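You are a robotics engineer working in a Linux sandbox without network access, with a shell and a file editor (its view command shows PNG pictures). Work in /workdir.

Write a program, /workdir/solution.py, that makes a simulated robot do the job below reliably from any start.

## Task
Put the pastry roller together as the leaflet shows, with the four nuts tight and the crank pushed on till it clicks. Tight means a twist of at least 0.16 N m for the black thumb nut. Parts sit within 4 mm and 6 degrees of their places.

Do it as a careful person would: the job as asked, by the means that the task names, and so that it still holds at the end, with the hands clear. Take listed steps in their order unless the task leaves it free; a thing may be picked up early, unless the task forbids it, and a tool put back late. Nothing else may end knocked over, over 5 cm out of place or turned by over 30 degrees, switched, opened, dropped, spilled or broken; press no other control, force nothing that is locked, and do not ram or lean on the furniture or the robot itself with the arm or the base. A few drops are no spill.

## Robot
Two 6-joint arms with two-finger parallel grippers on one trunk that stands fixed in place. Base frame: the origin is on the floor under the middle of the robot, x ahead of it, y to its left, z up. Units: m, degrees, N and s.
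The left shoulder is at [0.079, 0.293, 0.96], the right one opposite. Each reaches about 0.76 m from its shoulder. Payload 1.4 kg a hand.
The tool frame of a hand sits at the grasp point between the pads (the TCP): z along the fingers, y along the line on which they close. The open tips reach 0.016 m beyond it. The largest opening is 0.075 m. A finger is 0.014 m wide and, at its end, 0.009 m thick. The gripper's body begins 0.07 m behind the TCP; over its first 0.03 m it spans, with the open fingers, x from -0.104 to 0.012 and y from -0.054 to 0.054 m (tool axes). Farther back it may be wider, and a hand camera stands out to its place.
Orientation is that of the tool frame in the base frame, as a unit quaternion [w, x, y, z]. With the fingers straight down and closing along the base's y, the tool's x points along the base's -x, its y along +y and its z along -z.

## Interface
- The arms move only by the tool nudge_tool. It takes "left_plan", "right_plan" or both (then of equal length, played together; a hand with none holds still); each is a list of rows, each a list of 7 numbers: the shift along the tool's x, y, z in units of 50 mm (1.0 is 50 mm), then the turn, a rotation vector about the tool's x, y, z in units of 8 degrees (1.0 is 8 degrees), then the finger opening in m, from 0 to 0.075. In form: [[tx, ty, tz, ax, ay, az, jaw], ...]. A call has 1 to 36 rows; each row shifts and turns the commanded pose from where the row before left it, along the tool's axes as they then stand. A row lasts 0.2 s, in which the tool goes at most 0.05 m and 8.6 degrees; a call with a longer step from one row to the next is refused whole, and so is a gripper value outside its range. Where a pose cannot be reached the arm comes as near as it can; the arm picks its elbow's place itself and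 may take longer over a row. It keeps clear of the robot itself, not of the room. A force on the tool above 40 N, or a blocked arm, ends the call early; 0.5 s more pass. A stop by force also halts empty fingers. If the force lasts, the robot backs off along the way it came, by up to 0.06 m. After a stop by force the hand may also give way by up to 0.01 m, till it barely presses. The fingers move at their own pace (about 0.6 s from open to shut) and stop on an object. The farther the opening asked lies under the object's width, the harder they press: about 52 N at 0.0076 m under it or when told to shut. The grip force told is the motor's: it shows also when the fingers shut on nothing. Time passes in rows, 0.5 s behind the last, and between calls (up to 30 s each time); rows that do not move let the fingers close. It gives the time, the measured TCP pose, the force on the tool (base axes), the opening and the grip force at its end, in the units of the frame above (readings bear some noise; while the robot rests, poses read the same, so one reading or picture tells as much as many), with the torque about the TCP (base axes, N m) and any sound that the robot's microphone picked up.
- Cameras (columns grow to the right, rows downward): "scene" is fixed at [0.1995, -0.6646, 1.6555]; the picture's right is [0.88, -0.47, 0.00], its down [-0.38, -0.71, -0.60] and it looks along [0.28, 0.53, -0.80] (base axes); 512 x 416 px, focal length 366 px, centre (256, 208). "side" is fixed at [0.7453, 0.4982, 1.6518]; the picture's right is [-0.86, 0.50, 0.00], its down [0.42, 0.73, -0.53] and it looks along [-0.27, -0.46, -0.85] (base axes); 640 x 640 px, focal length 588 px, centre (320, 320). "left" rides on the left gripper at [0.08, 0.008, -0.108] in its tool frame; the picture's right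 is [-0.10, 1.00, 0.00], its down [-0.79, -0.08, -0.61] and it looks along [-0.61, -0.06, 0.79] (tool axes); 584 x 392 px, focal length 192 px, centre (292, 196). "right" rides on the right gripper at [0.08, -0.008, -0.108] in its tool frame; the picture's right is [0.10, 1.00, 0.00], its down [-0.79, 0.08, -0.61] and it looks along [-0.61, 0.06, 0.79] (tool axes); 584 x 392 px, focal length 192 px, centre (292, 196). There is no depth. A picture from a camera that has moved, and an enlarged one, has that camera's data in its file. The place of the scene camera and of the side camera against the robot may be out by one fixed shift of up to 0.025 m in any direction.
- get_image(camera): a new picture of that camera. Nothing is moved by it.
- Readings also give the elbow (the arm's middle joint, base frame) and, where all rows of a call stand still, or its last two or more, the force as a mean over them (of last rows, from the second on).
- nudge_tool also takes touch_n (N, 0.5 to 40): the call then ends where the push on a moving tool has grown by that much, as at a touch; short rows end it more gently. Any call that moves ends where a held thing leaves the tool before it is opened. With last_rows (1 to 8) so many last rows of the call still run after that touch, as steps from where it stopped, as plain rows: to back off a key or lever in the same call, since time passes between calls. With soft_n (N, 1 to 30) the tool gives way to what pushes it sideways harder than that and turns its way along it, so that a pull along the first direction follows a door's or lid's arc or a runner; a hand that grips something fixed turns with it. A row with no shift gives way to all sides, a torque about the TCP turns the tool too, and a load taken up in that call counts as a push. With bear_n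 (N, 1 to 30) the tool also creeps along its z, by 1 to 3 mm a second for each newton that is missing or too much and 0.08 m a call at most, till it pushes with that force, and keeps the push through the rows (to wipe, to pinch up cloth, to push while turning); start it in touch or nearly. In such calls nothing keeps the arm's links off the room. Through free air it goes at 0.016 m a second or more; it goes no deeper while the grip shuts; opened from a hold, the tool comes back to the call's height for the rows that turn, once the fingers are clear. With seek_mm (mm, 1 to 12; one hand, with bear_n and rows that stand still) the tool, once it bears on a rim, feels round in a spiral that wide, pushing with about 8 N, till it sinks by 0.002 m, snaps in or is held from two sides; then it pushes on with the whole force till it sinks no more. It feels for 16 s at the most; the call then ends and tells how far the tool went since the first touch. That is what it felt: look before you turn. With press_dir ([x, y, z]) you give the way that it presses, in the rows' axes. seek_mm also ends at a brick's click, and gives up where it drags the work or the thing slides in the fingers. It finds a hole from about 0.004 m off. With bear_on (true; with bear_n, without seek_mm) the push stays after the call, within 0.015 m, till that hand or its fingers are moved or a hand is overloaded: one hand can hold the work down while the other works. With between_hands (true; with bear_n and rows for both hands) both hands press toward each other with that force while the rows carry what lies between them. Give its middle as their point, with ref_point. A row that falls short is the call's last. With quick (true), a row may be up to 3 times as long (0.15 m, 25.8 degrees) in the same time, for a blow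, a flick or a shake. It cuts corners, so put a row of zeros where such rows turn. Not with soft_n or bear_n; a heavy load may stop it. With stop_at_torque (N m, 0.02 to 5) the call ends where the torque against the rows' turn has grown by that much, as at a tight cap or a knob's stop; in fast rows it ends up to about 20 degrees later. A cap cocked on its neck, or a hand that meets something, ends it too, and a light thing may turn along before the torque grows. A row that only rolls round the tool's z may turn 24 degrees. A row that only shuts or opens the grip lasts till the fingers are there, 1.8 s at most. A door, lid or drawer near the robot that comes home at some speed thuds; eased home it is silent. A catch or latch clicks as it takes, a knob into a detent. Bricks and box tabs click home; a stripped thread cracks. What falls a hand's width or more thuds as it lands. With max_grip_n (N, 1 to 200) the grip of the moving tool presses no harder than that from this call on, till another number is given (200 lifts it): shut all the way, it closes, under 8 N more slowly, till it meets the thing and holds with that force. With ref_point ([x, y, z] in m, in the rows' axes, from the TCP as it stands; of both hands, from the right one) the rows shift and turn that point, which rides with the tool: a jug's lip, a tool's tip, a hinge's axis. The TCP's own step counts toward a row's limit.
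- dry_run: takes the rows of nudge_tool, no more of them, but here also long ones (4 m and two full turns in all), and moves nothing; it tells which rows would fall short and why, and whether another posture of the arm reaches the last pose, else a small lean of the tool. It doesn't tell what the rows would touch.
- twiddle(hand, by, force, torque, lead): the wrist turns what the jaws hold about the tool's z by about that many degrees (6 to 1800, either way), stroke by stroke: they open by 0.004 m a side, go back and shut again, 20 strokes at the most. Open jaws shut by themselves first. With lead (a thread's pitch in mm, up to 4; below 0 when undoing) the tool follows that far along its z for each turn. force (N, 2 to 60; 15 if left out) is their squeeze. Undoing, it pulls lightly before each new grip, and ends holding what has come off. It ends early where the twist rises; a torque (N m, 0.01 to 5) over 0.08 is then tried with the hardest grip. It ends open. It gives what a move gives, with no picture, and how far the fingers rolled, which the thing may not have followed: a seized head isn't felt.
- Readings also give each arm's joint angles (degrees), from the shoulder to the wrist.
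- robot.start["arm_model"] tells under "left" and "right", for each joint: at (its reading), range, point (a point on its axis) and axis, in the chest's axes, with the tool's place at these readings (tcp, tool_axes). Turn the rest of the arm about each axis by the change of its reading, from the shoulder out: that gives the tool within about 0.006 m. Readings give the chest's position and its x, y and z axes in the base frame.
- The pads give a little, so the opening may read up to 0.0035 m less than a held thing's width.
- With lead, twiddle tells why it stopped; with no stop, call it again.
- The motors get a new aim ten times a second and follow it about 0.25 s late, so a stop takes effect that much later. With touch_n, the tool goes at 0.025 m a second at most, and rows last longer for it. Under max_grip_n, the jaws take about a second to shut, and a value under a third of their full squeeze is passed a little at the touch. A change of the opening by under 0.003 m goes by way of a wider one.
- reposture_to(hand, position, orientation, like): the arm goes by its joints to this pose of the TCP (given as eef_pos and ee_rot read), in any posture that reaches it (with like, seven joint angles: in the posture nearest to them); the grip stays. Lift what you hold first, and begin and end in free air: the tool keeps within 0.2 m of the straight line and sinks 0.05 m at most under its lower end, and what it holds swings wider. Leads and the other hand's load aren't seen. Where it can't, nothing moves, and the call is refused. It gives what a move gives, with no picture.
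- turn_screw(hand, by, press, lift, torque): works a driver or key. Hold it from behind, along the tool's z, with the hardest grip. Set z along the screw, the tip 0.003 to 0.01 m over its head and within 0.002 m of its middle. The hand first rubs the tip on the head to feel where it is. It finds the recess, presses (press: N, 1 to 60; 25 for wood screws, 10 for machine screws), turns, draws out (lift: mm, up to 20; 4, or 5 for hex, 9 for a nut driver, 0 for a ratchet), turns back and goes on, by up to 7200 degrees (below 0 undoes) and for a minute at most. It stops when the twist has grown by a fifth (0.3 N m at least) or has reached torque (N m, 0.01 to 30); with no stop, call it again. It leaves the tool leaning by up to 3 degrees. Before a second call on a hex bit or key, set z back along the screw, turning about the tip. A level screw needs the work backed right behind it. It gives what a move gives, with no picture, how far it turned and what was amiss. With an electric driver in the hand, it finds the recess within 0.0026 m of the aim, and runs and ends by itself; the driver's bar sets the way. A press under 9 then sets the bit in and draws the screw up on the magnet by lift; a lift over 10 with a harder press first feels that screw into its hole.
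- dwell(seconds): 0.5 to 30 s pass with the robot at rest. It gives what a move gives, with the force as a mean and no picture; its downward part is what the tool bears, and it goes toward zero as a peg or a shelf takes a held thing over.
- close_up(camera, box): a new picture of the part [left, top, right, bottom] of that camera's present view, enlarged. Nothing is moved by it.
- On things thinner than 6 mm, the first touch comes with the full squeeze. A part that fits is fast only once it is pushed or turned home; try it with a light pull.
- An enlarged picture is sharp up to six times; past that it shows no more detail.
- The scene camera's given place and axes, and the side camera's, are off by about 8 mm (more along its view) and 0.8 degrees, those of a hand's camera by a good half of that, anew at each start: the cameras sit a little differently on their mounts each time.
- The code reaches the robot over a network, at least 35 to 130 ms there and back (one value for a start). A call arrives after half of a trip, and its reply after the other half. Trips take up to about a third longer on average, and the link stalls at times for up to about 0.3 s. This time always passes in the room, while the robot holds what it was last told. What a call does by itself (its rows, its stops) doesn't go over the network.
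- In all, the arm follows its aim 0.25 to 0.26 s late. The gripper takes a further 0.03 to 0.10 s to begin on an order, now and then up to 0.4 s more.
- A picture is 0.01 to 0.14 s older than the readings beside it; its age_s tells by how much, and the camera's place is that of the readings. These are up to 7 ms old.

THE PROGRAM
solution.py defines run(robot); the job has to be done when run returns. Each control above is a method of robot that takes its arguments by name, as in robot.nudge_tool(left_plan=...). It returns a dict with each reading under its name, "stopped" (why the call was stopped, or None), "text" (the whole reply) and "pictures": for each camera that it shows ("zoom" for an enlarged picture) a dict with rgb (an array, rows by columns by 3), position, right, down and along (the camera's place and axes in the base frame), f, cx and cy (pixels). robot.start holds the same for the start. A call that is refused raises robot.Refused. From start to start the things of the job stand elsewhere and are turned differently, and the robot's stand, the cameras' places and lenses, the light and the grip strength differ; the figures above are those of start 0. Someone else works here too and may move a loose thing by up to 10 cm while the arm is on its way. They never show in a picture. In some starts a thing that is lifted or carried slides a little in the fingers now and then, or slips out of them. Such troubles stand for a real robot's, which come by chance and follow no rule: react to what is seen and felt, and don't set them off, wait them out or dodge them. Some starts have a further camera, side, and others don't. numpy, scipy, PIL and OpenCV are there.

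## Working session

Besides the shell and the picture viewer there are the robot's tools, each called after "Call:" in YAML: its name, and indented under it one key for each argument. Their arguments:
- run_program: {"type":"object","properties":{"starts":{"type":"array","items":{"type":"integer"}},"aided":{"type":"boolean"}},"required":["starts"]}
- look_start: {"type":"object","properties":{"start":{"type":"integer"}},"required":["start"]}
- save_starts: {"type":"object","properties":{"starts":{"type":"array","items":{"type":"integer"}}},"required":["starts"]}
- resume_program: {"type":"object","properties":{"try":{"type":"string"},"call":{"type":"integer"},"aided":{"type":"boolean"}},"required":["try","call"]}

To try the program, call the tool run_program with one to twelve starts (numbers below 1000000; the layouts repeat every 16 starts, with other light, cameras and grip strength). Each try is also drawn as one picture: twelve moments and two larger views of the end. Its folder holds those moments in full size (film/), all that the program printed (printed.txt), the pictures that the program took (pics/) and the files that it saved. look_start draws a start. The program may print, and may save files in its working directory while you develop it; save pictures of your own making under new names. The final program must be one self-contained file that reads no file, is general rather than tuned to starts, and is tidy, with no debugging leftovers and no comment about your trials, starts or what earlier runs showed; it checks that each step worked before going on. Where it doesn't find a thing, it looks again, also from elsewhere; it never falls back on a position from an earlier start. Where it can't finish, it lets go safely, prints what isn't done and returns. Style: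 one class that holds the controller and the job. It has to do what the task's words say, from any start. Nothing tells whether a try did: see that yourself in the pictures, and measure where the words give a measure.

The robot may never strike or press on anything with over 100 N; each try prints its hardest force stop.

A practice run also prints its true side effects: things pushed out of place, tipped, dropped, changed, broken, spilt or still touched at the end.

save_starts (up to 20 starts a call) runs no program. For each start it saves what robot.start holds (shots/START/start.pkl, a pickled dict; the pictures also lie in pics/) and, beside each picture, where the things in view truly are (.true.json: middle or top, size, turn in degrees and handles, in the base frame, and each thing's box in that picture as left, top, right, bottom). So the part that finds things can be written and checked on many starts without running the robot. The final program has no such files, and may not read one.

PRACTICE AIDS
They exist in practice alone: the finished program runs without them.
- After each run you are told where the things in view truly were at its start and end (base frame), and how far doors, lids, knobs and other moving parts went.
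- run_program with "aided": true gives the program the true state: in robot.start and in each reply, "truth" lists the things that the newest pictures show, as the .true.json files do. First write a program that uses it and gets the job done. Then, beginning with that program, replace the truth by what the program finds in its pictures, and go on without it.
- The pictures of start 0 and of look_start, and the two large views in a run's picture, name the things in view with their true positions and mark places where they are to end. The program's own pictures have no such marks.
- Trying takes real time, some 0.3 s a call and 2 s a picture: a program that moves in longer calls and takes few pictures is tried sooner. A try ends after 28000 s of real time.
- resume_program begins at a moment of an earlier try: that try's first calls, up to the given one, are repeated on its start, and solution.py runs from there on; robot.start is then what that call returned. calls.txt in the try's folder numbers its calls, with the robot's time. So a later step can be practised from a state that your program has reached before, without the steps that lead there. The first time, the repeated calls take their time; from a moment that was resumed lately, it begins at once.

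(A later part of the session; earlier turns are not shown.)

```bash
cd /workdir && cat src/d_ctl.py | sed -n 330,612p
```

```text
        sight = np.array([-0.19, 0, 0.98])
        tools = (shift(*target) @ hanging(yaw, pitch, roll)
                 @ shift(*(-origin(arm.mount) - np.outer(farther * distance, sight)).T))
        q = self.joints(arm, tools)
        slant = np.degrees(np.arccos(-tools[:, 2, :3] @ sight))
        cost = (0.7 * np.abs(slant - 15) + 0.2 * np.abs(yaw) + 0.2 * np.abs(roll) + 40 * farther
                + 0.05 * np.abs(q - arm.q).max(1)
                + 50 * hidden(TRUNK.planes[:1], target - 0.025 * EX, origin(tools @ arm.mount)))
        usable = np.flatnonzero(slack(q) > 3)
        for k in usable[np.argsort(cost[usable])][:400]:
            if self.clearance(arm, relief, q[k], max(arm.gap, arm.jaw), self.load_skin(arm)) > 3:
                yield q[k], cost[k]

    def look_at(self, arm, target, distance, unlike=()):
        """Brings the camera over the target, in a posture unlike the given ones."""
        relief = self.relief()
        views = self.viewpoints(arm, target, distance, relief)
        if len(unlike):
            views = sorted(views, key=lambda view: view[1] - min(
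                min(50, norm((view[0] - q) * [1, 1, 1, 1, 1, 0.5])) for q in unlike))
        return any(self.travel(arm, q, relief) for (q, _), _ in zip(views, range(4)))

    # ----------------------------------------------------------------------------- calibration

    def calibrate_mount(self, arm):
        """Finds the camera's place on the hand from the fingers, and its colour cast."""
        picture = self.photo(arm, (146, 150, 438, 346))
        picture.blocks, fingers = NO_BLOCKS, fingers_shape(arm.gap)
        doubt = spread(np.array([4, 4, 8]), 0.3, inv(arm.mount))
        starts = arm.mount[:3, :3] @ np.array(grid((-6, 0, 6), (-6, 0, 6), (-6, 6))) * MM
        best = max((fit(fingers, start, [picture], doubt, (3, 1.5, 0.7, 0.3), mean=picture.tool)
                    for start in picture.tool @ shift(*starts)), key=lambda found: found.score)
        if best.score > 0.5:
            arm.mount = inv(best.pose) @ picture.pose
        backs = np.stack(grid([7 * MM], (arm.gap / 2 + 6 * MM) * np.array([1, -1]),
                              np.linspace(-35, -15, 20) * MM), 1)
        grey = np.median(sample(picture.smooth, project(picture, act(best.pose, backs))[None])[0], 0)
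        arm.white = (grey / grey.mean()).astype(np.float32)
        return best.score > 0.5

    def base_pose(self, state):
        return shift(*np.moveaxis(state[..., -4:-1], -1, 0)) @ turn(Z, state[..., -1])

    def sight_base(self, pictures, widths=(3, 1.5, 0.7, 0.4), start=None, least=0.3):
        """Fits the base in pictures from one posture and updates the calibration with that.

        Gives the fit, with the base's pose as the hand has to take it in this posture.
        """
        arm, q = pictures[0].arm, pictures[0].q
        tool, base = self.register(pictures[0]).tool, self.base_pose(self.state)
        for picture in pictures[1:]:
            self.register(picture)
        nudges = np.r_[ARM_ERRORS, ARM_ERRORS, MM, MM, MM, 1] * 0.01
        states = self.state + np.diag(nudges)
        seen = inv(base) @ tool @ inv(true_pose(arm.name, q, states[:, arm.slots]))
        slopes = untwist(seen @ self.base_pose(states)).T / nudges
        wobble = slopes[:, arm.slots][:, -6:]
        self.doubt[-4:, -4:] += np.diag([0.2 * MM, 0.2 * MM, 0, 0.05]) ** 2
        doubt = slopes @ self.doubt @ slopes.T + wobble @ spread(0.8, 0.15) @ wobble.T
        built = [t for t in self.things if t.home and t.kind in BLOCKS]
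        body = combined([(self.base.body, np.eye(4))] + [(t.body, t.seat) for t in built])
        found = fit(body, base if start is None else start, pictures, doubt, widths,
                    self.blocks(self.base, *built), base)
        found.good = found.score > least and found.share > 0.03
        if not found.good:
            found.pose = base
            return found
        gain = self.doubt @ slopes.T @ inv(doubt)
        left = inv(inv(doubt) + found.information) + spread(0.2, 0.03)
        self.state = self.state + gain @ untwist(inv(base) @ found.pose)
        self.doubt = self.doubt - gain @ (doubt - left) @ gain.T
        self.base.pose = self.base_pose(self.state)
        for thing in self.things:
            if thing.home:
                thing.pose = self.base.pose @ thing.seat
        found.pose = self.pose(arm, q) @ inv(tool) @ found.pose
        return found

    def find_base(self, arm):
        """Searches for the base from several places; gives the picture that shows it."""
        body, rest = self.base.body, shift(z=self.table())
        known = [] if self.base.pose is None else [self.base.pose]
        for place in known + [shift(0.42, y * SIDE[arm.name]) @ rest for y in (0.12, -0.1, 0.35)]:
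            self.look_at(arm, origin(place), 0.42)
            for glimpse in known + sweep(body, rest, self.photo(arm), BENCH, 1):
                if norm(origin(glimpse - place)) > 0.04:
                    self.look_at(arm, origin(glimpse), 0.42)
                picture = self.photo_of(arm, act(glimpse, body.corners), 0.05)
                for start in sweep(body, rest, picture, around(glimpse, 0.1), 2):
                    state, doubt = self.state.copy(), self.doubt.copy()
                    if self.base.missing:
                        self.state[-4:-2], self.state[-1] = origin(start)[:2], heading(start)
                        self.doubt[-4:, -4:] += np.diag([0.05, 0.05, 0, 20]) ** 2
                    if self.sight_base([picture], (10, 7, 4, 2, 1), start, 0.38).good:
                        self.base.missing = False
                        return picture
                    self.state, self.doubt = state, doubt
        raise Setback("the base was not found", self.base)

    def calibrate(self):
        """Has each arm look at the base in several postures."""
        prior, pictures = self.doubt.copy(), []
        for arm in self.arms[::-1]:
            self.set_jaws(arm, 0.075)
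            self.photo(arm)
            self.look_at(arm, (0.42, 0.12 * SIDE[arm.name], self.table()), 0.42)
            self.calibrate_mount(arm)
            own = [self.find_base(arm)]
            for _ in range(4):
                self.look_at(arm, origin(self.base.pose) + 0.04 * EZ, 0.34, [picture.q for picture in own])
                own.append(self.photo_of(arm, act(self.base.pose, self.base.body.corners)))
                self.sight_base(own[-1:], (10, 6, 3, 1.5, 0.7))
            pictures += own
        self.doubt = prior
        for picture in pictures:
            self.sight_base([picture])
        self.things.append(self.base)

    # ----------------------------------------------------------------------- finding the parts

    def blocks(self, thing, *excepted):
        """The solids of the other things that may hide this one."""
        others = [(arm.load, self.pose(arm) @ arm.grip) for arm in self.arms if arm.load is not None]
        others += [(t, t.pose) for t in self.standing() if t.kind not in ("tray", "cradle")]
        return np.concatenate([NO_BLOCKS] + [
            planes_at(t.body, pose) for t, pose in others if norm(origin(pose - thing.pose)) < 0.25
            and not any(t is other for other in (thing, *excepted))])

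    def judge(self, thing, pictures, doubt):
        """Rates a supposed part by all the pictures, and takes its pose from the clearest one."""
        total, weights, clearest, start = 0.0, 0.0, 0.0, thing.pose
        for picture in pictures:
            if in_view(picture, act(start, thing.body.corners)).mean() < 0.45:
                continue
            blocks = self.blocks(thing)
            found = fit(thing.body, start, [picture], spread(*doubt, start), (4, 2.5, 1.5, 0.8), blocks)
            merit = found.score * (0.5 + 0.5 * colour_match(thing.body, found.pose, picture, blocks))
            total, weights = total + merit * found.share ** 2, weights + found.share ** 2
            clearness = merit * found.share * picture.f / norm(origin(picture.pose - start)) ** 0.5
            if clearness > clearest:
                thing.pose, clearest = found.pose, clearness
        thing.merit = total / (weights + 0.25)
        return thing

    @staticmethod
    def overlaps(thing, others):
        body = thing.body
        core = act(thing.pose, 0.75 * body.skin + 0.25 * body.skin.mean(0))
        width = np.ptp(body.corners, axis=0)[:2].min()
        return any(norm(centre_of(other) - centre_of(thing)) < 0.8 * width if other.kind == thing.kind else
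                   (planes_at(other.body, other.pose) @ np.c_[core, np.ones(len(core))].T
                    < 2 * MM).all(1).any(0).mean() > 0.15 for other in others)

    def search(self, kind, count, pictures, area=BENCH, astray=False):
        """The likeliest parts of a kind that the pictures show besides the known things.

        Parts that have gone astray may lie on any side, and aslant on top of something.
        """
        body, tried, chosen = SHAPES[kind], [], []
        doubt = np.array([(7, 7, 7), (6, 6, 6)] if astray else [(7, 7, 2.5), (1, 1, 5)])
        for rest, _ in rests(kind)[:None if astray else 1]:
            for picture in pictures:
                for start in sweep(body, shift(z=self.table() + 2 * MM) @ rest, picture, area, count + 1):
                    found = fit(body, start, [picture], spread(*doubt, start), (4, 2.5, 1.5, 0.8))
                    thing = thing_at(kind, found.pose)
                    if found.score < 0.42 or self.overlaps(thing, self.things + [
                            t for t in chosen if t.merit > SURE and not astray]):
                        continue
                    tried.append(self.judge(thing, pictures, doubt))
                    chosen = []
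                    for thing in sorted(tried, key=lambda t: -t.merit):
                        if thing.merit > LIKELY and not self.overlaps(thing, chosen):
                            chosen.append(thing)
                if sum(thing.merit > SURE for thing in chosen) >= count:
                    break
        return chosen[:count]

    def find_trays(self, pictures):
        """Finds the trays as grey rectangles on the table."""
        step, yaws, scores = 5 * MM, np.arange(-90, 90, 3), []
        xs, ys = (np.arange(0, size * CELL, step) + corner for size, corner in zip(MAP_SIZE, MAP_CORNER))
        points = np.stack(grid(xs, ys, [self.table() + TRAY_RIM * MM]), 1)
        grey = sum(in_view(picture, points).reshape(len(xs), -1) * (sample(
            colour_maps(picture)[TIN], project(picture, points).reshape(len(xs), -1, 2)) - 0.5)
            for picture in pictures).clip(-0.5, 0.5)
        around_middle = np.stack(grid(*[np.arange(-50, 51) * step] * 2, [0]), 1)
        for yaw in yaws:
            beyond = (np.abs(act(turn(Z, -yaw), around_middle)) - TRAY * MM)[:, :2].max(1)
            rim = np.where(np.abs(beyond) < 0.025, -np.sign(beyond), 0).reshape(101, 101)
            scores.append(cv2.filter2D(grey, -1, rim / np.abs(rim).sum()))
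        scores = np.array(scores) * ((xs > BENCH[0]) & (xs < BENCH[1]))[:, None]
        for _ in range(2):
            k, i, j = np.unravel_index(scores.argmax(), scores.shape)
            if scores[k, i, j] > 0.25:
                tray = thing_at("tray", shift(xs[i], ys[j], self.table()) @ turn(Z, yaws[k]))
                tray.pose = fit(tray.body, tray.pose, pictures, spread(np.array([5, 5, 0.01]), np.array(
                    [0.01, 0.01, 2])), (5, 3.5, 2.5), self.blocks(tray)).pose
                self.things.append(tray)
            scores[:, np.hypot(xs[:, None] - xs[i], ys - ys[j]) < 0.3] = 0

    def loose(self, *kinds):
        return [t for t in self.things if t.kind in kinds and t.seat is None]

    def nearer_arm(self, point):
        return self.arms[int(point[1] < 0)]

    def name_roller(self, roller):
        """Tells from a close look which way round a roller lies, and how long its shaft is."""
        arm = self.nearer_arm(origin(roller.pose))
        self.look_at(arm, origin(roller.pose), 0.27)
        picture = self.photo_of(arm, act(roller.pose, roller.body.corners), 0.03)
        roller.pose = max((locate(roller.body, pose, picture, spread(np.array([7, 5, 3]), 2), NO_BLOCKS)
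                           for pose in roller.pose @ turn(Z, [0, 180])), key=lambda f: f.merit).pose
        stub = shape(rod((85, 0, 0), (100, 0, 0), 6, ends=(False, True), step=1))
        roller.stub = fit(stub, roller.pose, [picture], spread(0.7, 0.3), (1.2, 0.7)).score

    def overview(self, offset=0.0):
        """Pictures that cover the whole bench."""
        pictures = []
        for x, y in ((0.29, 0.2), (0.29, 0.47), (0.46, 0.47), (0.63, 0.47), (0.63, 0.2), (0.46, 0.2),
                     (0.29, -0.07), (0.29, -0.33), (0.46, -0.33), (0.63, -0.33), (0.63, -0.07), (0.46, -0.07)):
            arm = self.nearer_arm((x, y))
            if self.look_at(arm, (x, y + origin(self.base.pose)[1] + offset, self.table()), 0.4):
                pictures.append(self.photo(arm, (146, 0, 438, 196)))
        return pictures

    def survey(self):
        """Finds the parts and the trays, and marks the level ground between them."""
        pictures = []
        for offset in (0, 0.09, -0.09):
            pictures = self.overview(offset) + pictures
            for kind, count in KIT.items():
                if len(self.loose(kind)) < count:
                    self.things += self.search(kind, count - len(self.loose(kind)), pictures)
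            if len(self.loose(*KIT)) == sum(KIT.values()):
                break
        else:
            raise Setback("some of the parts were not found")
        self.find_trays(pictures)
        for thing in self.loose(*KIT):
            thing.pose = shift(z=-self.footing(thing)) @ thing.pose
        self.far, level = 0.0, np.zeros(MAP_SIZE, np.uint8)
        bounds = self.loose("base", "tray") if len(self.loose("tray")) == 2 else self.things
        corners = np.concatenate([act(t.pose, t.body.corners) for t in bounds])[:, 1::-1]
        cells = np.round((corners - MAP_CORNER[::-1]) / CELL).astype(np.int32)
        self.level = cv2.fillConvexPoly(level, cv2.convexHull(cells), 1) > 0
        rollers = self.loose("short roller")
        for roller in rollers:
            self.name_roller(roller)
            self.things.append(thing_at("cradle", roller.pose))
        longer = max(rollers, key=lambda roller: roller.stub)
        longer.kind, longer.body = "long roller", SHAPES["long roller"]

    def find_near(self, kind, guesses):
        """Looks closely for a part at some guesses and around the first; gives the likeliest."""
        spot, pictures = np.r_[origin(guesses[0])[:2], self.table() + 0.03], []
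        arm = self.nearer_arm(spot)
        for _ in range(3):
            if self.look_at(arm, spot, 0.33, [picture.q for picture in pictures]):
                pictures.append(self.photo_of(arm, spot[None], 0.14))
        found = [self.judge(thing_at(kind, pose), pictures, (6, 5)) for pose in guesses]
        found = [t for t in found if not self.overlaps(t, self.things)]
        found += self.search(kind, 1, pictures, around(guesses[0], 0.2), astray=True)
        found = sorted((t for t in found if t.merit > FOUND), key=lambda t: -t.merit)[:1]
        for t in found:
            t.pose = fit(t.body, t.pose, pictures, spread(8, 6), (4, 2.5, 1.5), self.blocks(t)).pose
        return found

    def refind(self, thing, guesses=()):
        """Looks for a part that was moved or dropped: at some guesses, around its last place, and
        then everywhere."""
        self.things = [t for t in self.things if t is not thing]
        found = self.find_near(thing.kind, [thing.pose, *guesses])
        area = BENCH[0], self.far + 0.04, *BENCH[2:]
        for offset in (0, 0.09):
            if all(t.merit < PLAIN for t in found):
                for glimpse in self.search(thing.kind, 3, self.overview(offset), area, astray=True):
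                    if all(t.merit < SURE for t in found):
                        found += [t for t in self.find_near(thing.kind, [glimpse.pose]) if t.merit > PLAIN]
        self.things.append(thing)
        if found:
            thing.pose = max(found, key=lambda t: t.merit).pose
            thing.missing, thing.astray = False, True
```

```bash
cd /workdir && cat src/e_plan.py
```

```text
    # -------------------------------------------------------------------------------- planning

    @staticmethod
    def dread(arm, q):
        """How near some joint angles are to those in which the present step went wrong."""
        return sum((np.exp(-(norm(q - mishap, axis=-1) / 20) ** 2) for mishap in arm.mishaps), 0 * q[..., 0])

    def rate(self, arm, tools, gaps, floors, costs, relief, moves=LIFT, drop=0.0, closing=None):
        """Chooses from each row of tool poses the cheapest, counting reach and clearance in.

        The moves have to be within reach as well.  Gives the costs (infinite where none will do),
        the columns, and how much higher than its pose the tool has to stop (up to the drop).
        """
        size = tools.shape[:2]
        gaps, floors, costs = (np.broadcast_to(a, size).copy() for a in (gaps, floors, costs))
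        tips = (tools[..., 2, :] @ [0, 0, 16 * MM, 1] - np.abs(tools[..., 2, 0]) * 7 * MM
                - np.abs(tools[..., 2, 1]) * (gaps / 2 + 5 * MM)) - floors - 2.4 * MM
        live = np.nonzero(np.isfinite(costs) & (tools[..., 2, 2] < -0.5) & (tips > -drop))
        room = np.zeros(size)
        for part in zip(*(np.array_split(index, 1 + len(index) // 20000) for index in live)):
            q = self.joints(arm, moves[:, None] @ tools[part])
            room[part] = leeway(q).min(0)
            costs[part] += 5 * self.dread(arm, q).max(0)
        costs += np.where(room > 2, 4 * ramp(room, 14, 2), np.inf) + 3 * ramp(tips, 4.6 * MM, 0)
        costs += 5 * np.arccos(np.clip(-tools[..., 2, 2], -1, 1)) ** 2
        best = Record(costs=np.full(size[0], np.inf), columns=np.zeros(size[0], int),
                      lifts=np.zeros(size[0]))
        order, width = np.argsort(costs), 50 if size[0] == 1 else 1
        level = moves[:2][moves[:2, 2, 3] < MM]
        for first in range(0, min(size[1], 40 * width), width):
            rows, ranks = np.nonzero(np.take_along_axis(costs, order[:, first:first + width], 1)
                                     < best.costs[:, None] - (first > 4 * width) * 3)
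            columns = order[rows, first + ranks]
            q = self.joints(arm, level[:, None] @ tools[rows, columns])
            lifts = np.maximum(self.shortfall(arm, relief, q, gaps[rows, columns]).max(0),
                               -tips[rows, columns, None]).clip(0)
            if closing is not None:
                fingers = hand_skin(closing.widths[columns])[:, len(PALM_SKIN):]
                lifts = np.maximum(lifts, self.sunk(closing.relief, act(
                    tools[rows, columns], fingers))[:, [0, 0, 1, 1]])
            totals = (costs[rows, columns][:, None] + [7, 2, 0.6, 0]
                      + np.where(lifts > drop, np.inf, lifts / 0.006))
            for row, column, total, lift in zip(rows, columns, totals, lifts):
                if total.min() < best.costs[row]:
                    best.costs[row], best.columns[row] = total.min(), column
                    best.lifts[row] = lift[total.argmin()]
        return best

    def rate_places(self, arm, kind, places, hold, relief):
        """For each of the holds: the best of the places to put a part."""
        return self.rate(arm, places.poses @ hold.poses[:, None], hold.widths[:, None] + places.room,
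                         act(places.poses, SHAPES[kind].corners)[..., 2].min(1),
                         places.costs + hold.costs[:, None], relief, places.moves, places.drop)

    def plan_pick(self, arm, thing, places, relief, near=None):
        """The cheapest grasp by which the arm can take a thing and put it to one of the places;
        preferably near a given pose."""
        poses = thing.pose @ spins(thing.kind)
        hold = holds(thing.kind, poses)
        onward = self.rate_places(arm, thing.kind, places, hold, relief).costs
        # A far part may have to be taken askew; the closing fingers then turn it.
        askew = len(poses) == 1
        spin, index, yaw, roll, room = grid(
            np.arange(len(poses)), np.flatnonzero(np.isfinite(onward)),
            (0, 15, -15, 30, -30, 45, -45) if askew else [0],
            [0] if "roller" in thing.kind else (0, 8, -8, 16, -16, 24, -24), (12 * MM, 20 * MM))
        if not len(index):
            return Record(cost=np.inf)
        pads = poses[spin] @ hold.poses[index] @ shift(z=PAD)
        centres = shift(*origin(pads).T)
        tilts = twist(np.c_[np.zeros((len(roll), 3)), unit(np.cross(EZ, pads[:, :3, 1])) * roll[:, None]])
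        tools = centres @ turn(Z, yaw) @ tilts @ inv(centres) @ pads @ shift(z=-PAD)
        gaps = np.minimum(0.075, hold.widths[index] / np.cos(np.radians(yaw)) + room
                          + 0.02 * np.tan(np.radians(np.abs(yaw) + np.abs(roll) / 2)))
        costs = onward[index] + np.abs(yaw) / 5 + np.abs(roll) / 2 - room / 0.008
        eyes = origin(tools @ arm.mount) + HOVER
        costs += 8 * hidden(TRUNK.planes[:1], centre_of(thing), eyes)
        if near is not None:
            distance, angle = apart(near, tools)
            costs += np.minimum(3, distance / 0.01 + angle / 10)
        caution = 2.5 * MM * min(thing.misses, 2)
        closing = Record(relief=self.relief(-1, thing) + caution, widths=hold.widths[index])
        best = self.rate(arm, tools[None], gaps, act(thing.pose, thing.body.corners)[:, 2].min(),
                         costs, relief + caution, closing=closing)
        k = best.columns[0]
        return Record(cost=best.costs[0], arm=arm, thing=thing, places=places, tool=tools[k],
                      gap=gaps[k], width=hold.widths[index[k]], skew=abs(yaw[k]) + abs(roll[k]),
                      grip=inv(spins(thing.kind)[spin[k]] @ hold.poses[index[k]]))

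    def plan_place(self, arm, places):
        """The pose in which to let go of the load, at the cheapest of the places, or None."""
        hold = Record(poses=inv(arm.grip)[None], widths=np.array([arm.width]), costs=np.zeros(1))
        best = self.rate_places(arm, arm.load.kind, places, hold, self.relief(floor=-1))
        if np.isfinite(best.costs[0]):
            return shift(z=best.lifts[0]) @ places.poses[best.columns[0]]

    def places_of(self, seat):
        moves = shift(*np.outer(seat.way_in, [0, 1]))
        if seat.kind == "nut":
            moves = np.r_[moves, seat.pose @ turn(Z, [40, -40]) @ inv(seat.pose)]
        return Record(poses=self.base.pose @ seat.poses, costs=np.zeros(len(seat.poses)),
                      moves=self.base.pose @ moves @ inv(self.base.pose), drop=seat.drop,
                      room=0 if seat.kind == "crank" else SEAT_ROOM)

    def stands(self, thing, places, relief, turns):
        """Free places on the table where a thing lies so many turns from upright, with the cost
        of going on from there to its places."""
        kind = thing.kind
        rest = next(way for way, count in [resting(thing), *rests(kind)] if count == turns)
        x, y, yaw = grid(np.arange(0.22, 0.6, 0.015), np.arange(-0.6, 0.6, 0.015),
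                         np.arange(0, 360, 15) if kind != "nut" or turns else [0])
        poses = shift(x, y, self.ground(x, y)) @ turn(Z, yaw) @ rest
        i, j = map_cells(act(poses, thing.body.skin[::max(1, len(thing.body.skin) // 50)]))
        costs = np.where((self.level[i, j] & (relief[i, j, 2] < self.table())).all(1), 0, np.inf)
        costs += 2 * (relief[i, j, 3] > self.table()).any(1)
        for end in (thing.pose, places.poses[0]):
            costs += 2 * (norm(origin(poses - end)[:, :2], axis=1) / 0.3) ** 2
        chosen = np.argsort(costs - self.dice.gumbel(0, 2.5, len(costs)))[:200]
        poses, costs = poses[chosen], costs[chosen] + 6 * thing.regrasps
        places = self.stands(thing, places, relief, turns - 1) if turns else places
        hold, onward = holds(kind, rest @ spins(kind)), []
        tools = poses[:, None, None] @ spins(kind)[::2, None] @ hold.poses
        tools = tools.reshape(len(poses), -1, 4, 4)
        for arm in self.arms:
            ahead = self.rate_places(arm, kind, places, hold, relief).costs
            onward.append(self.rate(arm, tools, np.resize(hold.widths, tools.shape[1]) + 0.02,
                                    self.table(), np.resize(ahead, tools.shape[1]), relief).costs)
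        costs = costs + np.min(onward, 0)
        best = np.argsort(costs)[:len(costs) // (2 if len(spins(kind)) > 1 else 1)]
        return Record(poses=(poses[best, None] @ twins(kind)).reshape(-1, 4, 4), moves=LIFT,
                      costs=np.repeat(costs[best], len(twins(kind))), drop=8 * MM,
                      room=STAND_ROOM)

    def detours(self, thing, places, relief):
        """Yields stands where a thing lies a turn nearer to upright, then ones where it lies as
        it does now."""
        turns = resting(thing)[1]
        for count in range(max(0, turns - 1), turns + 1):
            yield self.stands(thing, places, relief, count)

    def ground(self, x, y):
        """The height of the table, or of a tray's floor."""
        points, heights = np.c_[x, y, 0 * x], self.table() + 0 * x
        for tray in self.loose("tray"):
            within = (np.abs(act(inv(tray.pose), points)) < TRAY * MM)[:, :2].all(1)
            heights = heights + TRAY_FLOOR * MM * within
        return heights

    def plan_fetch(self, things, places):
        """The best grasp of any of the things, for their places or else for a stand on the way."""
        relief = self.relief(floor=-1)
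        plans = [self.plan_pick(arm, thing, places, relief) for thing in things for arm in self.arms]
        for thing in things if min(plan.cost for plan in plans) > DETOUR else ():
            for stands in self.detours(thing, places, relief):
                plans += [self.plan_pick(arm, thing, stands, relief) for arm in self.arms]
                if min(plan.cost for plan in plans[-2:]) < np.inf:
                    break
        return min(plans, key=lambda plan: plan.cost)

    def plan_drag(self, thing):
        """The level shift that best takes a thing to open ground within easy reach."""
        angles, lengths = grid(np.arange(0, 360, 15), (0.03, 0.06, 0.09))
        pulls, points = turn(Z, angles)[:, :3, 0] * lengths[:, None], act(thing.pose, thing.body.skin)
        swept = points + np.linspace(0, 1, 16)[:, None, None, None] * pulls[:, None]
        heights, ends = self.relief(-1, thing)[map_cells(swept)], swept[-1].mean(1)
        blocked = (heights[..., 0] > swept[..., Z] + 4 * MM).mean(-1)
        reach = norm(ends[:, None, :2] - np.array([*SHOULDER.values()])[:, :2], axis=2).min(1)
        slender = np.ptp(points[:, Z]) / np.ptp(points @ unit(pulls).T, axis=0)
        costs = (200 * (blocked.max(0) - blocked[0]) + 8 * (heights[-1, ..., 3] > self.table()).mean(-1)
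                 + ((reach - 0.4) / 0.08) ** 2 + 10 * ramp(slender, 1, 1.6)
                 + 50 * ((ends[:, X] < 0.23) | (np.abs(ends[:, Y]) > 0.6)))
        return pulls[np.argmin(costs - self.dice.gumbel(0, 0.3, len(costs)))]
```

```bash
cd /workdir && cat src/f_act.py
```

```text
    # ---------------------------------------------------------------------- picking and placing

    def footing(self, thing):
        """How far a thing's lowest point is believed to be above the ground."""
        foot = act(thing.pose, thing.body.corners)[:, 2].min() - 2 * MM * ("roller" in thing.kind)
        return foot - self.ground(*thing.pose[:2, 3:])[0]

    def sight(self, thing, picture):
        """Measures a loose thing anew; tells whether the picture shows it there."""
        pose, middle, blocks = thing.pose, thing.body.skin.mean(0), self.blocks(thing)
        if thing.astray:
            found = locate(thing.body, pose, picture, spread(5, 5, pose, middle), blocks)
        else:
            pose = shift(z=-self.footing(thing)) @ pose
            found = locate(thing.body, pose, picture, spread(
                np.array([5, 5, 2]), np.array([1.5, 1.5, 3]), pose, middle), blocks)
        if found.merit > FOUND and found.share > 0.25:
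            thing.pose = found.pose
        if found.share > 0.6:
            thing.missing = thing.pose is not found.pose
        return thing.pose is found.pose

    def sight_around(self, thing, picture):
        """Measures the loose things next to a thing in the same picture."""
        for other in self.loose(*KIT, "long roller", "tray"):
            nearest = norm(act(other.pose, other.body.skin) - origin(thing.pose), axis=1).min()
            if other is thing or nearest > 0.08:
                continue
            if other.kind != "tray":
                self.sight(other, picture)
                continue
            other.pose[2, 3] = self.table() + np.clip(self.footing(thing), -3 * MM, 3 * MM)
            doubt = spread(np.array([4, 4, 0.01]), np.array([0.01, 0.01, 0.7]), other.pose)
            found = locate(other.body, other.pose, picture, doubt, self.blocks(other))
            if found.merit > PLAIN:
                other.pose = found.pose

    def holding(self, arm):
        return arm.load is not None and arm.gap > max(arm.width - 4 * MM, 0.6 * MM)

    def inspect(self, arm, slide=1.0):
        """Measures how the load sits in the hand, unless the machine hides it."""
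        load = arm.load
        load.pose = self.pose(arm) @ arm.grip
        picture = self.photo_of(arm, act(load.pose, load.body.corners), 0.012)
        for slide in (slide, 2.5) if self.holding(arm) else ():
            doubt = spread(np.array([4 * slide, 0.8, 4 * slide]), np.array([1.5, 6 * slide, 1.5]),
                           arm.grip, act(inv(arm.grip), [PAD * EZ])[0])
            found = locate(load.body, load.pose, picture, doubt, self.blocks(load))
            if found.share < 0.45 and slide < 1:
                return
            if found.merit > (FOUND if slide > 2 else SURE):
                arm.grip, load.pose = inv(picture.tool) @ found.pose, found.pose
                return
        raise Setback(f"the {load.kind} does not sit in the hand as it should")

    def go(self, arm, tool):
        self.attempt = arm, self.reach(arm, tool[None])[0]
        if not self.travel(*self.attempt):
            raise Setback("the arm did not get to where it had to go")

    @staticmethod
    def is_far(thing):
        return min(norm((origin(thing.pose) - shoulder)[:2]) for shoulder in SHOULDER.values()) > 0.6

    def hover_by(self, arm, thing, tool):
        """Hovers over a grasp and measures the thing and its neighbours, from farther off if the
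        view is blocked."""
        for offset in (HOVER, (0.03, 0, 0.1)):
            self.go(arm, shift(*offset) @ tool)
            picture = self.photo_of(arm, act(thing.pose, thing.body.corners), 0.05)
            if self.sight(thing, picture):
                self.sight_around(thing, picture)
                if offset is not HOVER:
                    self.go(arm, shift(*HOVER) @ tool)
                return
            if thing.missing:
                break
        raise Setback(f"the {thing.kind} is not where it was", thing)

    def approach(self, things, places):
        """Hovers over one of the things; gives a grasp that suits what the camera sees there."""
        plan = self.plan_fetch(things, places)
        for _ in range(4):
            if np.isinf(plan.cost) or plan.cost > STRAIN and self.is_far(things[0]):
                self.drag(things[0])
                plan = self.plan_fetch(things, places)
            if np.isinf(plan.cost):
                break
            arm, thing, hover = plan.arm, plan.thing, plan.tool
            self.set_jaws(arm, plan.gap)
            self.hover_by(arm, thing, hover)
            plan = self.plan_pick(arm, thing, plan.places, self.relief(floor=-1), hover)
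            if np.isinf(plan.cost):
                plan = self.plan_fetch([thing], places)
            elif np.all(np.array(apart(hover, plan.tool)) < (0.02, 17)):
                return plan
        raise Setback(f"no grasp for the {things[0].kind} is within reach")

    def pick(self, plan):
        arm, goal = plan.arm, plan.tool
        if abs(plan.gap - arm.jaw) > 3 * MM:
            self.set_jaws(arm, plan.gap)
        self.settle(arm, shift(*HOVER * 0.7) @ goal, 2.5 * MM, EZ, tries=3)
        self.glide(arm, goal, 0.012)
        if miss(self.pose(arm), goal) < 9 * MM:
            self.settle(arm, goal, 1.6 * MM, tries=1)
            self.settle(arm, goal, 3.5 * MM, tries=2)
        if miss(self.pose(arm), goal) > 5 * MM:
            self.glide(arm, shift(*HOVER) @ goal)
            plan.thing.misses += 1
            raise Setback(f"the fingers did not get to the {plan.thing.kind}")
        self.set_jaws(arm, 0)
        arm.load, arm.grip, arm.width = plan.thing, plan.grip, plan.width
        if not self.holding(arm) or arm.gap > plan.width + 1.2 * MM:
            arm.load = None
            self.set_jaws(arm, plan.gap)
            self.glide(arm, shift(*HOVER) @ goal)
            plan.thing.misses += 1
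            raise Setback(f"the fingers did not close on the {plan.thing.kind}", plan.thing)
        self.glide(arm, shift(*HOVER) @ goal)
        self.inspect(arm)
        plan.thing.misses = 0

    def release(self, arm, way_out, room=SEAT_ROOM):
        """Lets go; a heavy load's weight is handed over first, so that the arm does not spring."""
        if "roller" in arm.load.kind:
            self.send(arm, np.linspace(arm.aim, arm.q + self.lag(arm, arm.q), 5))
        self.set_jaws(arm, min(0.075, arm.gap + room))
        arm.load.pose, arm.load = self.pose(arm) @ arm.grip, None
        self.glide(arm, shift(*way_out) @ self.pose(arm))

    def set_down(self, arm, places, planned=()):
        """Puts the load on a free spot, from where it is best taken to the places."""
        thing = arm.load
        thing.pose = self.pose(arm) @ arm.grip
        for stands in chain(planned, self.detours(thing, places, self.relief(floor=-1))):
            pose = self.plan_place(arm, stands)
            if pose is not None:
                break
        else:
            raise Setback(f"there is no room to put the {thing.kind} down")
        self.go(arm, shift(*HOVER) @ pose @ inv(arm.grip))
        self.glide(arm, pose @ inv(arm.grip), 0.012)
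        self.release(arm, HOVER, stands.room)
        thing.pose, thing.astray, thing.regrasps = pose, False, thing.regrasps + 1
        if not self.sight(thing, self.photo_of(arm, act(pose, thing.body.corners), 0.03)):
            thing.missing = True

    def fetch(self, seat):
        """Takes a part for the seat, by way of a stand if need be; gives the arm that holds it."""
        things = self.loose(seat.kind)
        for _ in range(5):
            things = [thing for thing in things if not thing.missing] or things
            if things[0].missing:
                self.refind(things[0])
            plan = self.approach(things, self.places_of(seat))
            self.pick(plan)
            arm, things = plan.arm, [plan.thing]
            if self.plan_place(arm, self.places_of(seat)) is not None:
                return arm
            self.set_down(arm, self.places_of(seat), [plan.places] * (plan.places.moves is LIFT))
        raise Setback(f"the {seat.kind} cannot be brought to its place")

    # -------------------------------------------------------------------------------- building

    def view_machine(self, arm):
        """Measures the load and the base; gives a picture, and the base's pose as the hand has to
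        take it in this posture."""
        if arm.load is not None:
            self.inspect(arm, 0.5)
        picture = self.photo_of(arm, act(self.base.pose, self.base.body.corners), 0.005)
        found = self.sight_base([picture])
        if not found.good and found.share > 0.2:
            found = self.sight_base([picture], (8, 5, 3, 1.5, 0.7, 0.4), least=0.38)
        if not found.good and found.share > 0.2:
            raise Setback("the base is not where it was", self.base)
        return self.register(picture), found.pose

    def align(self, arm, local, within, way):
        """Brings the load to a pose in the base's frame; gives the base's pose for this posture."""
        for _ in range(4):
            _, base = self.view_machine(arm)
            goal, way_now = base @ local @ inv(arm.grip), base[:3, :3] @ way
            if miss(self.pose(arm), goal, way_now) < 1.3 * within:
                break
            self.settle(arm, goal, within, way_now)
        return base

    def hover_over(self, arm, seat):
        """Takes the load to the start of its way in; gives its pose there and the one in which to
        let go, both in the base's frame."""
        place = self.plan_place(arm, self.places_of(seat))
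        if place is None:
            raise Setback(f"the {seat.kind} cannot be put in as it is held")
        local = inv(self.base.pose) @ place
        above = shift(*(seat.way_in - origin(local - seat.pose)).clip(0)) @ local
        self.go(arm, self.base.pose @ shift(z=0.008) @ above @ inv(arm.grip))
        return above, local

    def fingertips(self, thing, point, moves=LIFT):
        """The arm and the pose with which shut fingers best touch a thing at a point."""
        yaw, pitch, roll = grid(np.arange(-180, 180, 15), np.arange(-45, 46, 7.5), np.arange(-48, 49, 8))
        tools = shift(*point) @ hanging(yaw, pitch, roll) @ shift(z=-17 * MM)
        relief, plans = self.relief(-1, thing), []
        for arm in self.arms:
            effort = np.abs(self.joints(arm, tools) - arm.q).max(1) / 20 + np.abs(roll) / 10
            plans.append((self.rate(arm, tools[None], 0, self.table(), effort, relief, moves), arm))
        best, arm = min(plans, key=lambda plan: plan[0].costs[0])
        if np.isinf(best.costs[0]):
            raise Setback(f"the {thing.kind} is out of reach")
        self.set_jaws(arm, 0)
        return arm, tools[best.columns[0]]

    def press(self, thing, local):
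        """Pushes down on a part with shut fingers, as far as a point in the base's frame."""
        arm, tool = self.fingertips(thing, act(self.base.pose, [local])[0])
        above, below = shift(z=np.array([0.04, -0.012])) @ inv(self.base.pose) @ tool
        self.go(arm, self.base.pose @ above)
        _, base = self.view_machine(arm)
        self.settle(arm, base @ above, 1.5 * MM, EZ)
        self.glide(arm, base @ below, 0.01, rest=1)
        self.glide(arm, base @ above, start=base @ below)
        self.set_jaws(arm, 0.05)

    def drag(self, thing):
        """Draws a part that cannot be grasped to a better place, with shut fingers on top of it."""
        points = act(thing.pose, thing.body.skin)
        top = points[points[:, 2] > points[:, 2].max() - 1.5 * MM]
        before = top[norm(top - top.mean(0), axis=1).argmin()]
        spot, pull = act(inv(thing.pose), [before]), shift(*self.plan_drag(thing))
        arm, tool = self.fingertips(thing, before, np.r_[[pull], LIFT])
        self.hover_by(arm, thing, tool)
        tool = shift(*act(thing.pose, spot)[0] - before) @ tool
        depth = 4 * MM + 0.03 * norm(origin(tool)[:2] - SHOULDER[arm.name][:2]) ** 2
        self.glide(arm, shift(z=0.015) @ tool)
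        self.settle(arm, shift(z=0.01) @ tool, 2 * MM, tries=2)
        tools = shift(z=np.array([0.01, -depth, -depth, 0.04])) @ [tool, tool, pull @ tool, pull @ tool]
        self.follow(arm, self.legs(arm, tools), 0.008)
        self.set_jaws(arm, 0.05)
        thing.pose = pull @ thing.pose
        self.refind(thing)

    def onlooker(self, point):
        """An arm whose camera has a point of the machine in view."""
        arm = min(self.arms, key=lambda arm: norm(origin(self.pose(arm)) - point))
        if norm(origin(self.pose(arm)) - point) > 0.18:
            arm = self.nearer_arm(point)
            self.look_at(arm, point, 0.28)
        return arm

    def seating(self, thing, seat):
        """Finds a part on the base, at its seat or stuck above it; gives its offset from there."""
        place = origin(self.base.pose @ seat.pose)
        doubt = spread(1.5, np.array([6 if seat.kind == "crank" else 1.5, 1.5, 1.5]))
        arm, postures = self.onlooker(place), []
        for _ in range(3):
            if postures:
                self.look_at(arm, place, 0.26, postures)
            picture, base = self.view_machine(arm)
            fits = [locate(thing.body, pose, picture, doubt, self.blocks(thing))
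                    for pose in base @ seat.landings]
            best = max(fits, key=lambda found: found.merit + 0.12 * (found is fits[0]))
            if best.merit > FOUND:
                thing.pose = self.base.pose @ inv(base) @ best.pose
                return untwist(inv(base @ seat.pose) @ best.pose)
            postures.append(arm.q)
        raise Setback(f"the {thing.kind} is not on the base", thing)

    def enter(self, arm, seat):
        """Takes the load a little way into its seat; if it meets the rim, it feels for the way in
        at spots ever farther around.

        Gives the tool's pose there, and the one in which to let go.
        """
        above, local = self.hover_over(arm, seat)
        way, axes = unit(seat.way_in), turn(Y, 90 * (seat.kind == "crank"))
        if "roller" in seat.kind:
            above = shift(z=0.026) @ local
        start, end = origin(np.array([above, local]) - seat.pose) @ way
        depths = np.maximum([start, seat.rim - 7 * MM, seat.rim - 12 * MM], end) - start
        spots, bias = scatter(4.5 * MM, seat.play), np.zeros(2)
        for group in np.split(spots, range(4, len(spots), 6)):
            base = self.align(arm, above, (1.7 if seat.kind in FRAMES else 1) * MM, way)
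            frame, last = base @ axes, [self.pose(arm)]
            for spot in group:
                poses = frame @ shift(*spot - bias, depths) @ inv(axes) @ above
                tools = poses @ inv(arm.grip)
                ran = self.follow(arm, self.legs(arm, [*last, *tools[:2]]), 0.006)
                error = origin(self.pose(arm) @ arm.grip - poses[1]) @ frame[:3, :3]
                last = [tools[1], tools[0]]
                if ran and error[Z] < 4.5 * MM:
                    ran, last[0] = self.glide(arm, tools[2], 0.006, tools[1]), tools[2]
                    if origin(self.pose(arm) @ arm.grip - poses[2]) @ frame[:3, Z] < 5.5 * MM:
                        return tools[2], base @ local @ inv(arm.grip)
                if not (ran and self.holding(arm)):
                    break
                bias += 0.6 * (error[:2].clip(-4 * MM, 4 * MM) - bias)
            self.glide(arm, base @ above @ inv(arm.grip), start=last[0] if ran else None)
        raise Setback(f"the {seat.kind} does not go in")

    def insert(self, arm, seat):
        """Lowers the load to its seat and lets go."""
        entered, seated = self.enter(arm, seat)
        self.glide(arm, seated, 0.012, start=entered)
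        top = self.base.pose @ shift(*seat.way_in) @ seat.pose
        self.release(arm, max(0.03, origin(top - seated @ arm.grip)[Z]) * EZ)

    def confirm(self, thing, seat):
        """Makes sure that a part sits at its place; a block that sticks is pressed home."""
        for _ in range(4):
            offset = self.seating(thing, seat)
            if seat.kind not in BLOCKS or offset[Z] < 3.5 * MM:
                break
            self.press(thing, origin(seat.pose) + thing.body.corners[:, Z].max() * EZ)
        if norm(offset[:3] * [1, 1, 0.7]) > 3.8 * MM or norm(offset[3:]) > 5:
            raise Setback(f"the {thing.kind} does not sit at its place", thing)
```

```bash
cd /workdir && cat src/g_nut.py src/h_crank.py src/i_job.py; cat dev/r6.py
```

```text
    # ------------------------------------------------------------------------------------ nuts

    def stroke(self, arm, nut, pose, grips):
        """The longest clockwise turn of a nut about a pose in the base's frame that the arm can
        make with one of the grips; gives the nut's poses along it, and the grip."""
        poses = pose @ turn(Z, np.arange(360, -360, -STROKE_STEP))
        tools = self.base.pose @ poses @ inv(grips)[:, None]
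        q = self.joints(arm, tools)
        free = np.minimum(leeway(q), leeway(self.joints(arm, shift(z=0.01) @ tools))) > 2
        free[free] = self.clearance(arm, self.relief(without=nut), q[free], NUT_GAP) > 0
        lengths = np.zeros(free.shape, int)
        for k in range(len(poses)):
            lengths[:, k] = np.minimum(STROKE // STROKE_STEP, lengths[:, k - 1] + 1) * free[:, k]
        starts = np.take_along_axis(self.dread(arm, q), np.arange(len(poses)) - (lengths - 1).clip(0), 1)
        worth = lengths * grips[:, 2, 2, None] ** 4 / (1 + starts)
        row, end = np.unravel_index(worth.argmax(), worth.shape)
        return poses[end + 1 - lengths[row, end]:end + 1], grips[row]

    def start_nut(self, arm, seat):
        """Turns the nut on its stud with a slight wobble, till a light pull shows that the thread
        has caught."""
        nut, up = arm.load, shift(*seat.way_in)
        for wobble in np.array([2, 3, 3, 4, 4]) * MM:
            poses, _ = self.stroke(arm, nut, shift(z=0.008) @ seat.pose, arm.grip[None])
            if len(poses) * STROKE_STEP < 45:
                break
            poses = shift(z=-0.008) @ poses
            self.go(arm, self.base.pose @ shift(z=0.008) @ up @ poses[0] @ inv(arm.grip))
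            base = self.align(arm, up @ poses[0], 1 * MM, EZ)
            tools = base @ shift(z=2 * MM) @ spiral(wobble, len(poses)) @ poses @ inv(arm.grip)
            self.glide(arm, tools[0], 0.005)
            self.follow(arm, self.joints(arm, tools), len(poses) * 0.24 * MM)
            pulled = base @ shift(z=0.023) @ poses[-1] @ inv(arm.grip)
            self.glide(arm, pulled, 0.005, start=tools[-1], rest=1)
            if self.holding(arm) and origin(pulled - self.pose(arm))[Z] > 8.5 * MM:
                self.glide(arm, shift(z=-0.014) @ pulled, 0.005, start=pulled)
                return self.release(arm, 0.03 * EZ)
        raise Setback("the nut does not catch the thread")

    def turn_nut(self, arm, tools):
        """Plays a stroke; gives how far it got, and whether the nut is tight."""
        path = self.joints(arm, tools)
        if self.follow(arm, path, stop_at_torque=0.25):
            return len(path), False
        first = norm(path - arm.q, axis=1).argmin()
        for k in range(first, min(first + 15, len(path) - 1)):
            self.follow(arm, path[k:k + 2], rest=2)
            if self.reply[arm.name + "_torque"][Z] > TIGHT:
                return k + 2, True
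        return min(first + 16, len(path)), False

    def tighten(self, nut, seat):
        """Runs a nut down its stud, stroke by stroke, till it takes a firm twist."""
        height = np.clip(self.seating(nut, seat)[Z], 0, 0.009)
        pitches = np.array([0, 10, -10, 20, -20, 30, -30])
        grips = inv(shift(z=12.5 * MM) @ hanging(0, pitches) @ shift(z=-PAD))
        plans = [(*self.stroke(arm, nut, nut.seat, grips), arm) for arm in self.arms]
        poses, grip, arm = max(plans, key=lambda plan: len(plan[0]) / (1 + len(plan[2].mishaps))
                               - 50 * norm(origin(self.pose(plan[2]) - nut.pose)))
        if len(poses) * STROKE_STEP < 30:
            raise Setback("the nut cannot be turned from here")
        tools = poses @ inv(grip)
        self.set_jaws(arm, NUT_GAP)
        self.go(arm, self.base.pose @ shift(z=0.04) @ tools[0])
        _, base = self.view_machine(arm)
        self.settle(arm, base @ shift(z=0.028) @ tools[0], 3 * MM, EZ, tries=2)
        self.glide(arm, base @ shift(z=height) @ tools[0], 0.012)
        tight, turned = False, 0
        while not tight and turned < 11 * 360:
            stroke = base @ shift(z=max(0, height - turned * THREAD / 360)) @ tools
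            self.settle(arm, stroke[0], 2.5 * MM, tries=2)
            self.set_jaws(arm, 0)
            count, tight = self.turn_nut(arm, stroke) if arm.gap > 0.024 else (0, False)
            self.set_jaws(arm, NUT_GAP)
            if not count:
                break
            turned += count * STROKE_STEP
            if not tight:
                self.follow(arm, np.r_[[arm.q], self.joints(arm, stroke[count - 1::-1])], rest=1)
        self.glide(arm, shift(z=0.04) @ self.pose(arm))
        down = self.seating(nut, seat)[Z] < 4 * MM
        if turned >= 11 * 360 and not down:
            nut.misses += 1
            raise Setback("the nut does not run down its stud", nut)
        if not (tight and down):
            raise Setback("the nut is not tight")

    # ----------------------------------------------------------------------------------- crank

    def push_crank(self, arm, start):
        """Pushes along the shaft, ever harder, till a click is heard; gives the last aim."""
        step = shift(*self.base.pose[:3, X] * -6 * MM)
        for _ in range(8):
            if self.clicked or not self.glide(arm, step @ start, 0.004, start, rest=1):
                break
            start = step @ start
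        return start

    def start_crank(self, arm, seat):
        """Slides the crank on the shaft and pushes it home; the roller is then drawn back to the
        middle of its play."""
        self.clicked = False
        entered, seated = self.enter(arm, seat)
        self.glide(arm, seated, 0.006, self.push_crank(arm, entered), rest=1)
        self.release(arm, HOVER)

    def click_crank(self, crank, seat):
        """Makes sure that the crank is on; if it has not clicked, the finger tips push its hub."""
        spot = origin(self.base.pose @ seat.pose @ shift(0.04))
        for _ in range(3):
            self.look_at(self.nearer_arm(spot), spot, 0.26)
            offset = self.seating(crank, seat)
            if self.clicked:
                return
            behind = origin(self.base.pose @ seat.pose @ shift(offset[X] + 0.036, 0, -0.006))
            moves = shift(*np.array([np.zeros(3), HOVER, -0.025 * self.base.pose[:3, X]]).T)
            arm, tool = self.fingertips(crank, behind, moves)
            self.go(arm, shift(*HOVER) @ tool)
            self.settle(arm, tool, 2 * MM)
            self.glide(arm, tool, start=self.push_crank(arm, tool))
            self.glide(arm, shift(*HOVER) @ tool)
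        raise Setback("the crank does not click")

    # --------------------------------------------------------------------------------- the job

    def back_off(self, arm):
        """Lifts the hand straight up till it is clear of everything."""
        for _ in range(5):
            if self.clearance(arm, self.relief(), arm.q, arm.gap, self.load_skin(arm)) > 1:
                break
            self.glide(arm, shift(z=0.03) @ self.pose(arm))

    def recover(self, setback, seat):
        """Gets back to empty hands and a true picture of the workplace."""
        if self.attempt:
            self.attempt[0].mishaps.append(self.attempt[1])
        if setback.thing is not None:
            setback.thing.missing, setback.thing.seat, setback.thing.home = True, None, False
        for arm in self.arms:
            if arm.load is not None and not self.holding(arm):
                arm.load.pose, arm.load.missing = self.pose(arm) @ arm.grip, True
                arm.load = None
            self.back_off(arm)
        if self.base.missing:
            self.find_base(self.nearer_arm(origin(self.base.pose)))
        for arm in self.arms:
            if arm.load is not None:
                self.set_down(arm, self.places_of(seat))
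        place = self.base.pose @ seat.pose
        for thing in self.loose(seat.kind):
            if thing.missing:
                self.refind(thing, self.base.pose @ seat.landings)
                offset = np.abs(origin(inv(place) @ thing.pose))
                threaded = seat.kind in (*BLOCKS, "nut", "crank") and offset[seat.way_in == 0].max() < 5 * MM
                if (threaded or offset.max() < 3 * MM) and not thing.misses:
                    thing.seat = seat.pose

    def install(self, seat):
        """Puts a part on the machine, unless it is there already, and makes it fast."""
        begin, finish = {"nut": (self.start_nut, self.tighten),
                         "crank": (self.start_crank, self.click_crank)}.get(
                             seat.kind, (self.insert, self.confirm))
        thing = next((t for t in self.things if t.seat is seat.pose), None)
        if thing is None:
            arm = self.fetch(seat)
            thing = arm.load
            begin(arm, seat)
            thing.seat = seat.pose
        finish(thing, seat)
        thing.home, thing.pose = True, self.base.pose @ thing.seat

    def persist(self, seat):
        """Installs a part, and begins anew after each setback."""
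        setback = self.attempt = None
        for arm in self.arms:
            arm.mishaps = []
        for _ in range(8):
            try:
                if setback:
                    self.recover(setback, seat)
                return self.install(seat)
            except Setback as error:
                setback = error
        raise setback

    def retire(self):
        """Puts down what the hands hold, and takes them away from the machine."""
        for arm in self.arms:
            self.back_off(arm)
            if self.holding(arm):
                try:
                    self.set_down(arm, self.places_of(
                        next(seat for seat in LEAFLET if seat.kind == arm.load.kind)))
                except Setback:
                    self.glide(arm, shift(z=-0.25) @ self.pose(arm), touch_n=8)
                    self.release(arm, HOVER)
        for arm in self.arms:
            self.drive(arm, self.rest_joints(arm), self.relief())

    def work(self):
        """Does the whole job, or says what is left of it."""
        steps = list(LEAFLET)
        try:
            self.calibrate()
            self.survey()
            while steps:
                self.persist(steps[0])
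                del steps[0]
        except (Setback, self.robot.Refused) as error:
            print(f"Stopped because {error}. Not done:", ", ".join(step.kind for step in steps))
        self.retire()
def run(robot):
    a=Dev(robot)
    try:
        a.work()
    except Exception: print(traceback.format_exc()[-500:]); a.dump()
    import resource; log('END cpu %.0f mem %.0f'%(time.process_time(),resource.getrusage(0).ru_maxrss/1e3))
```

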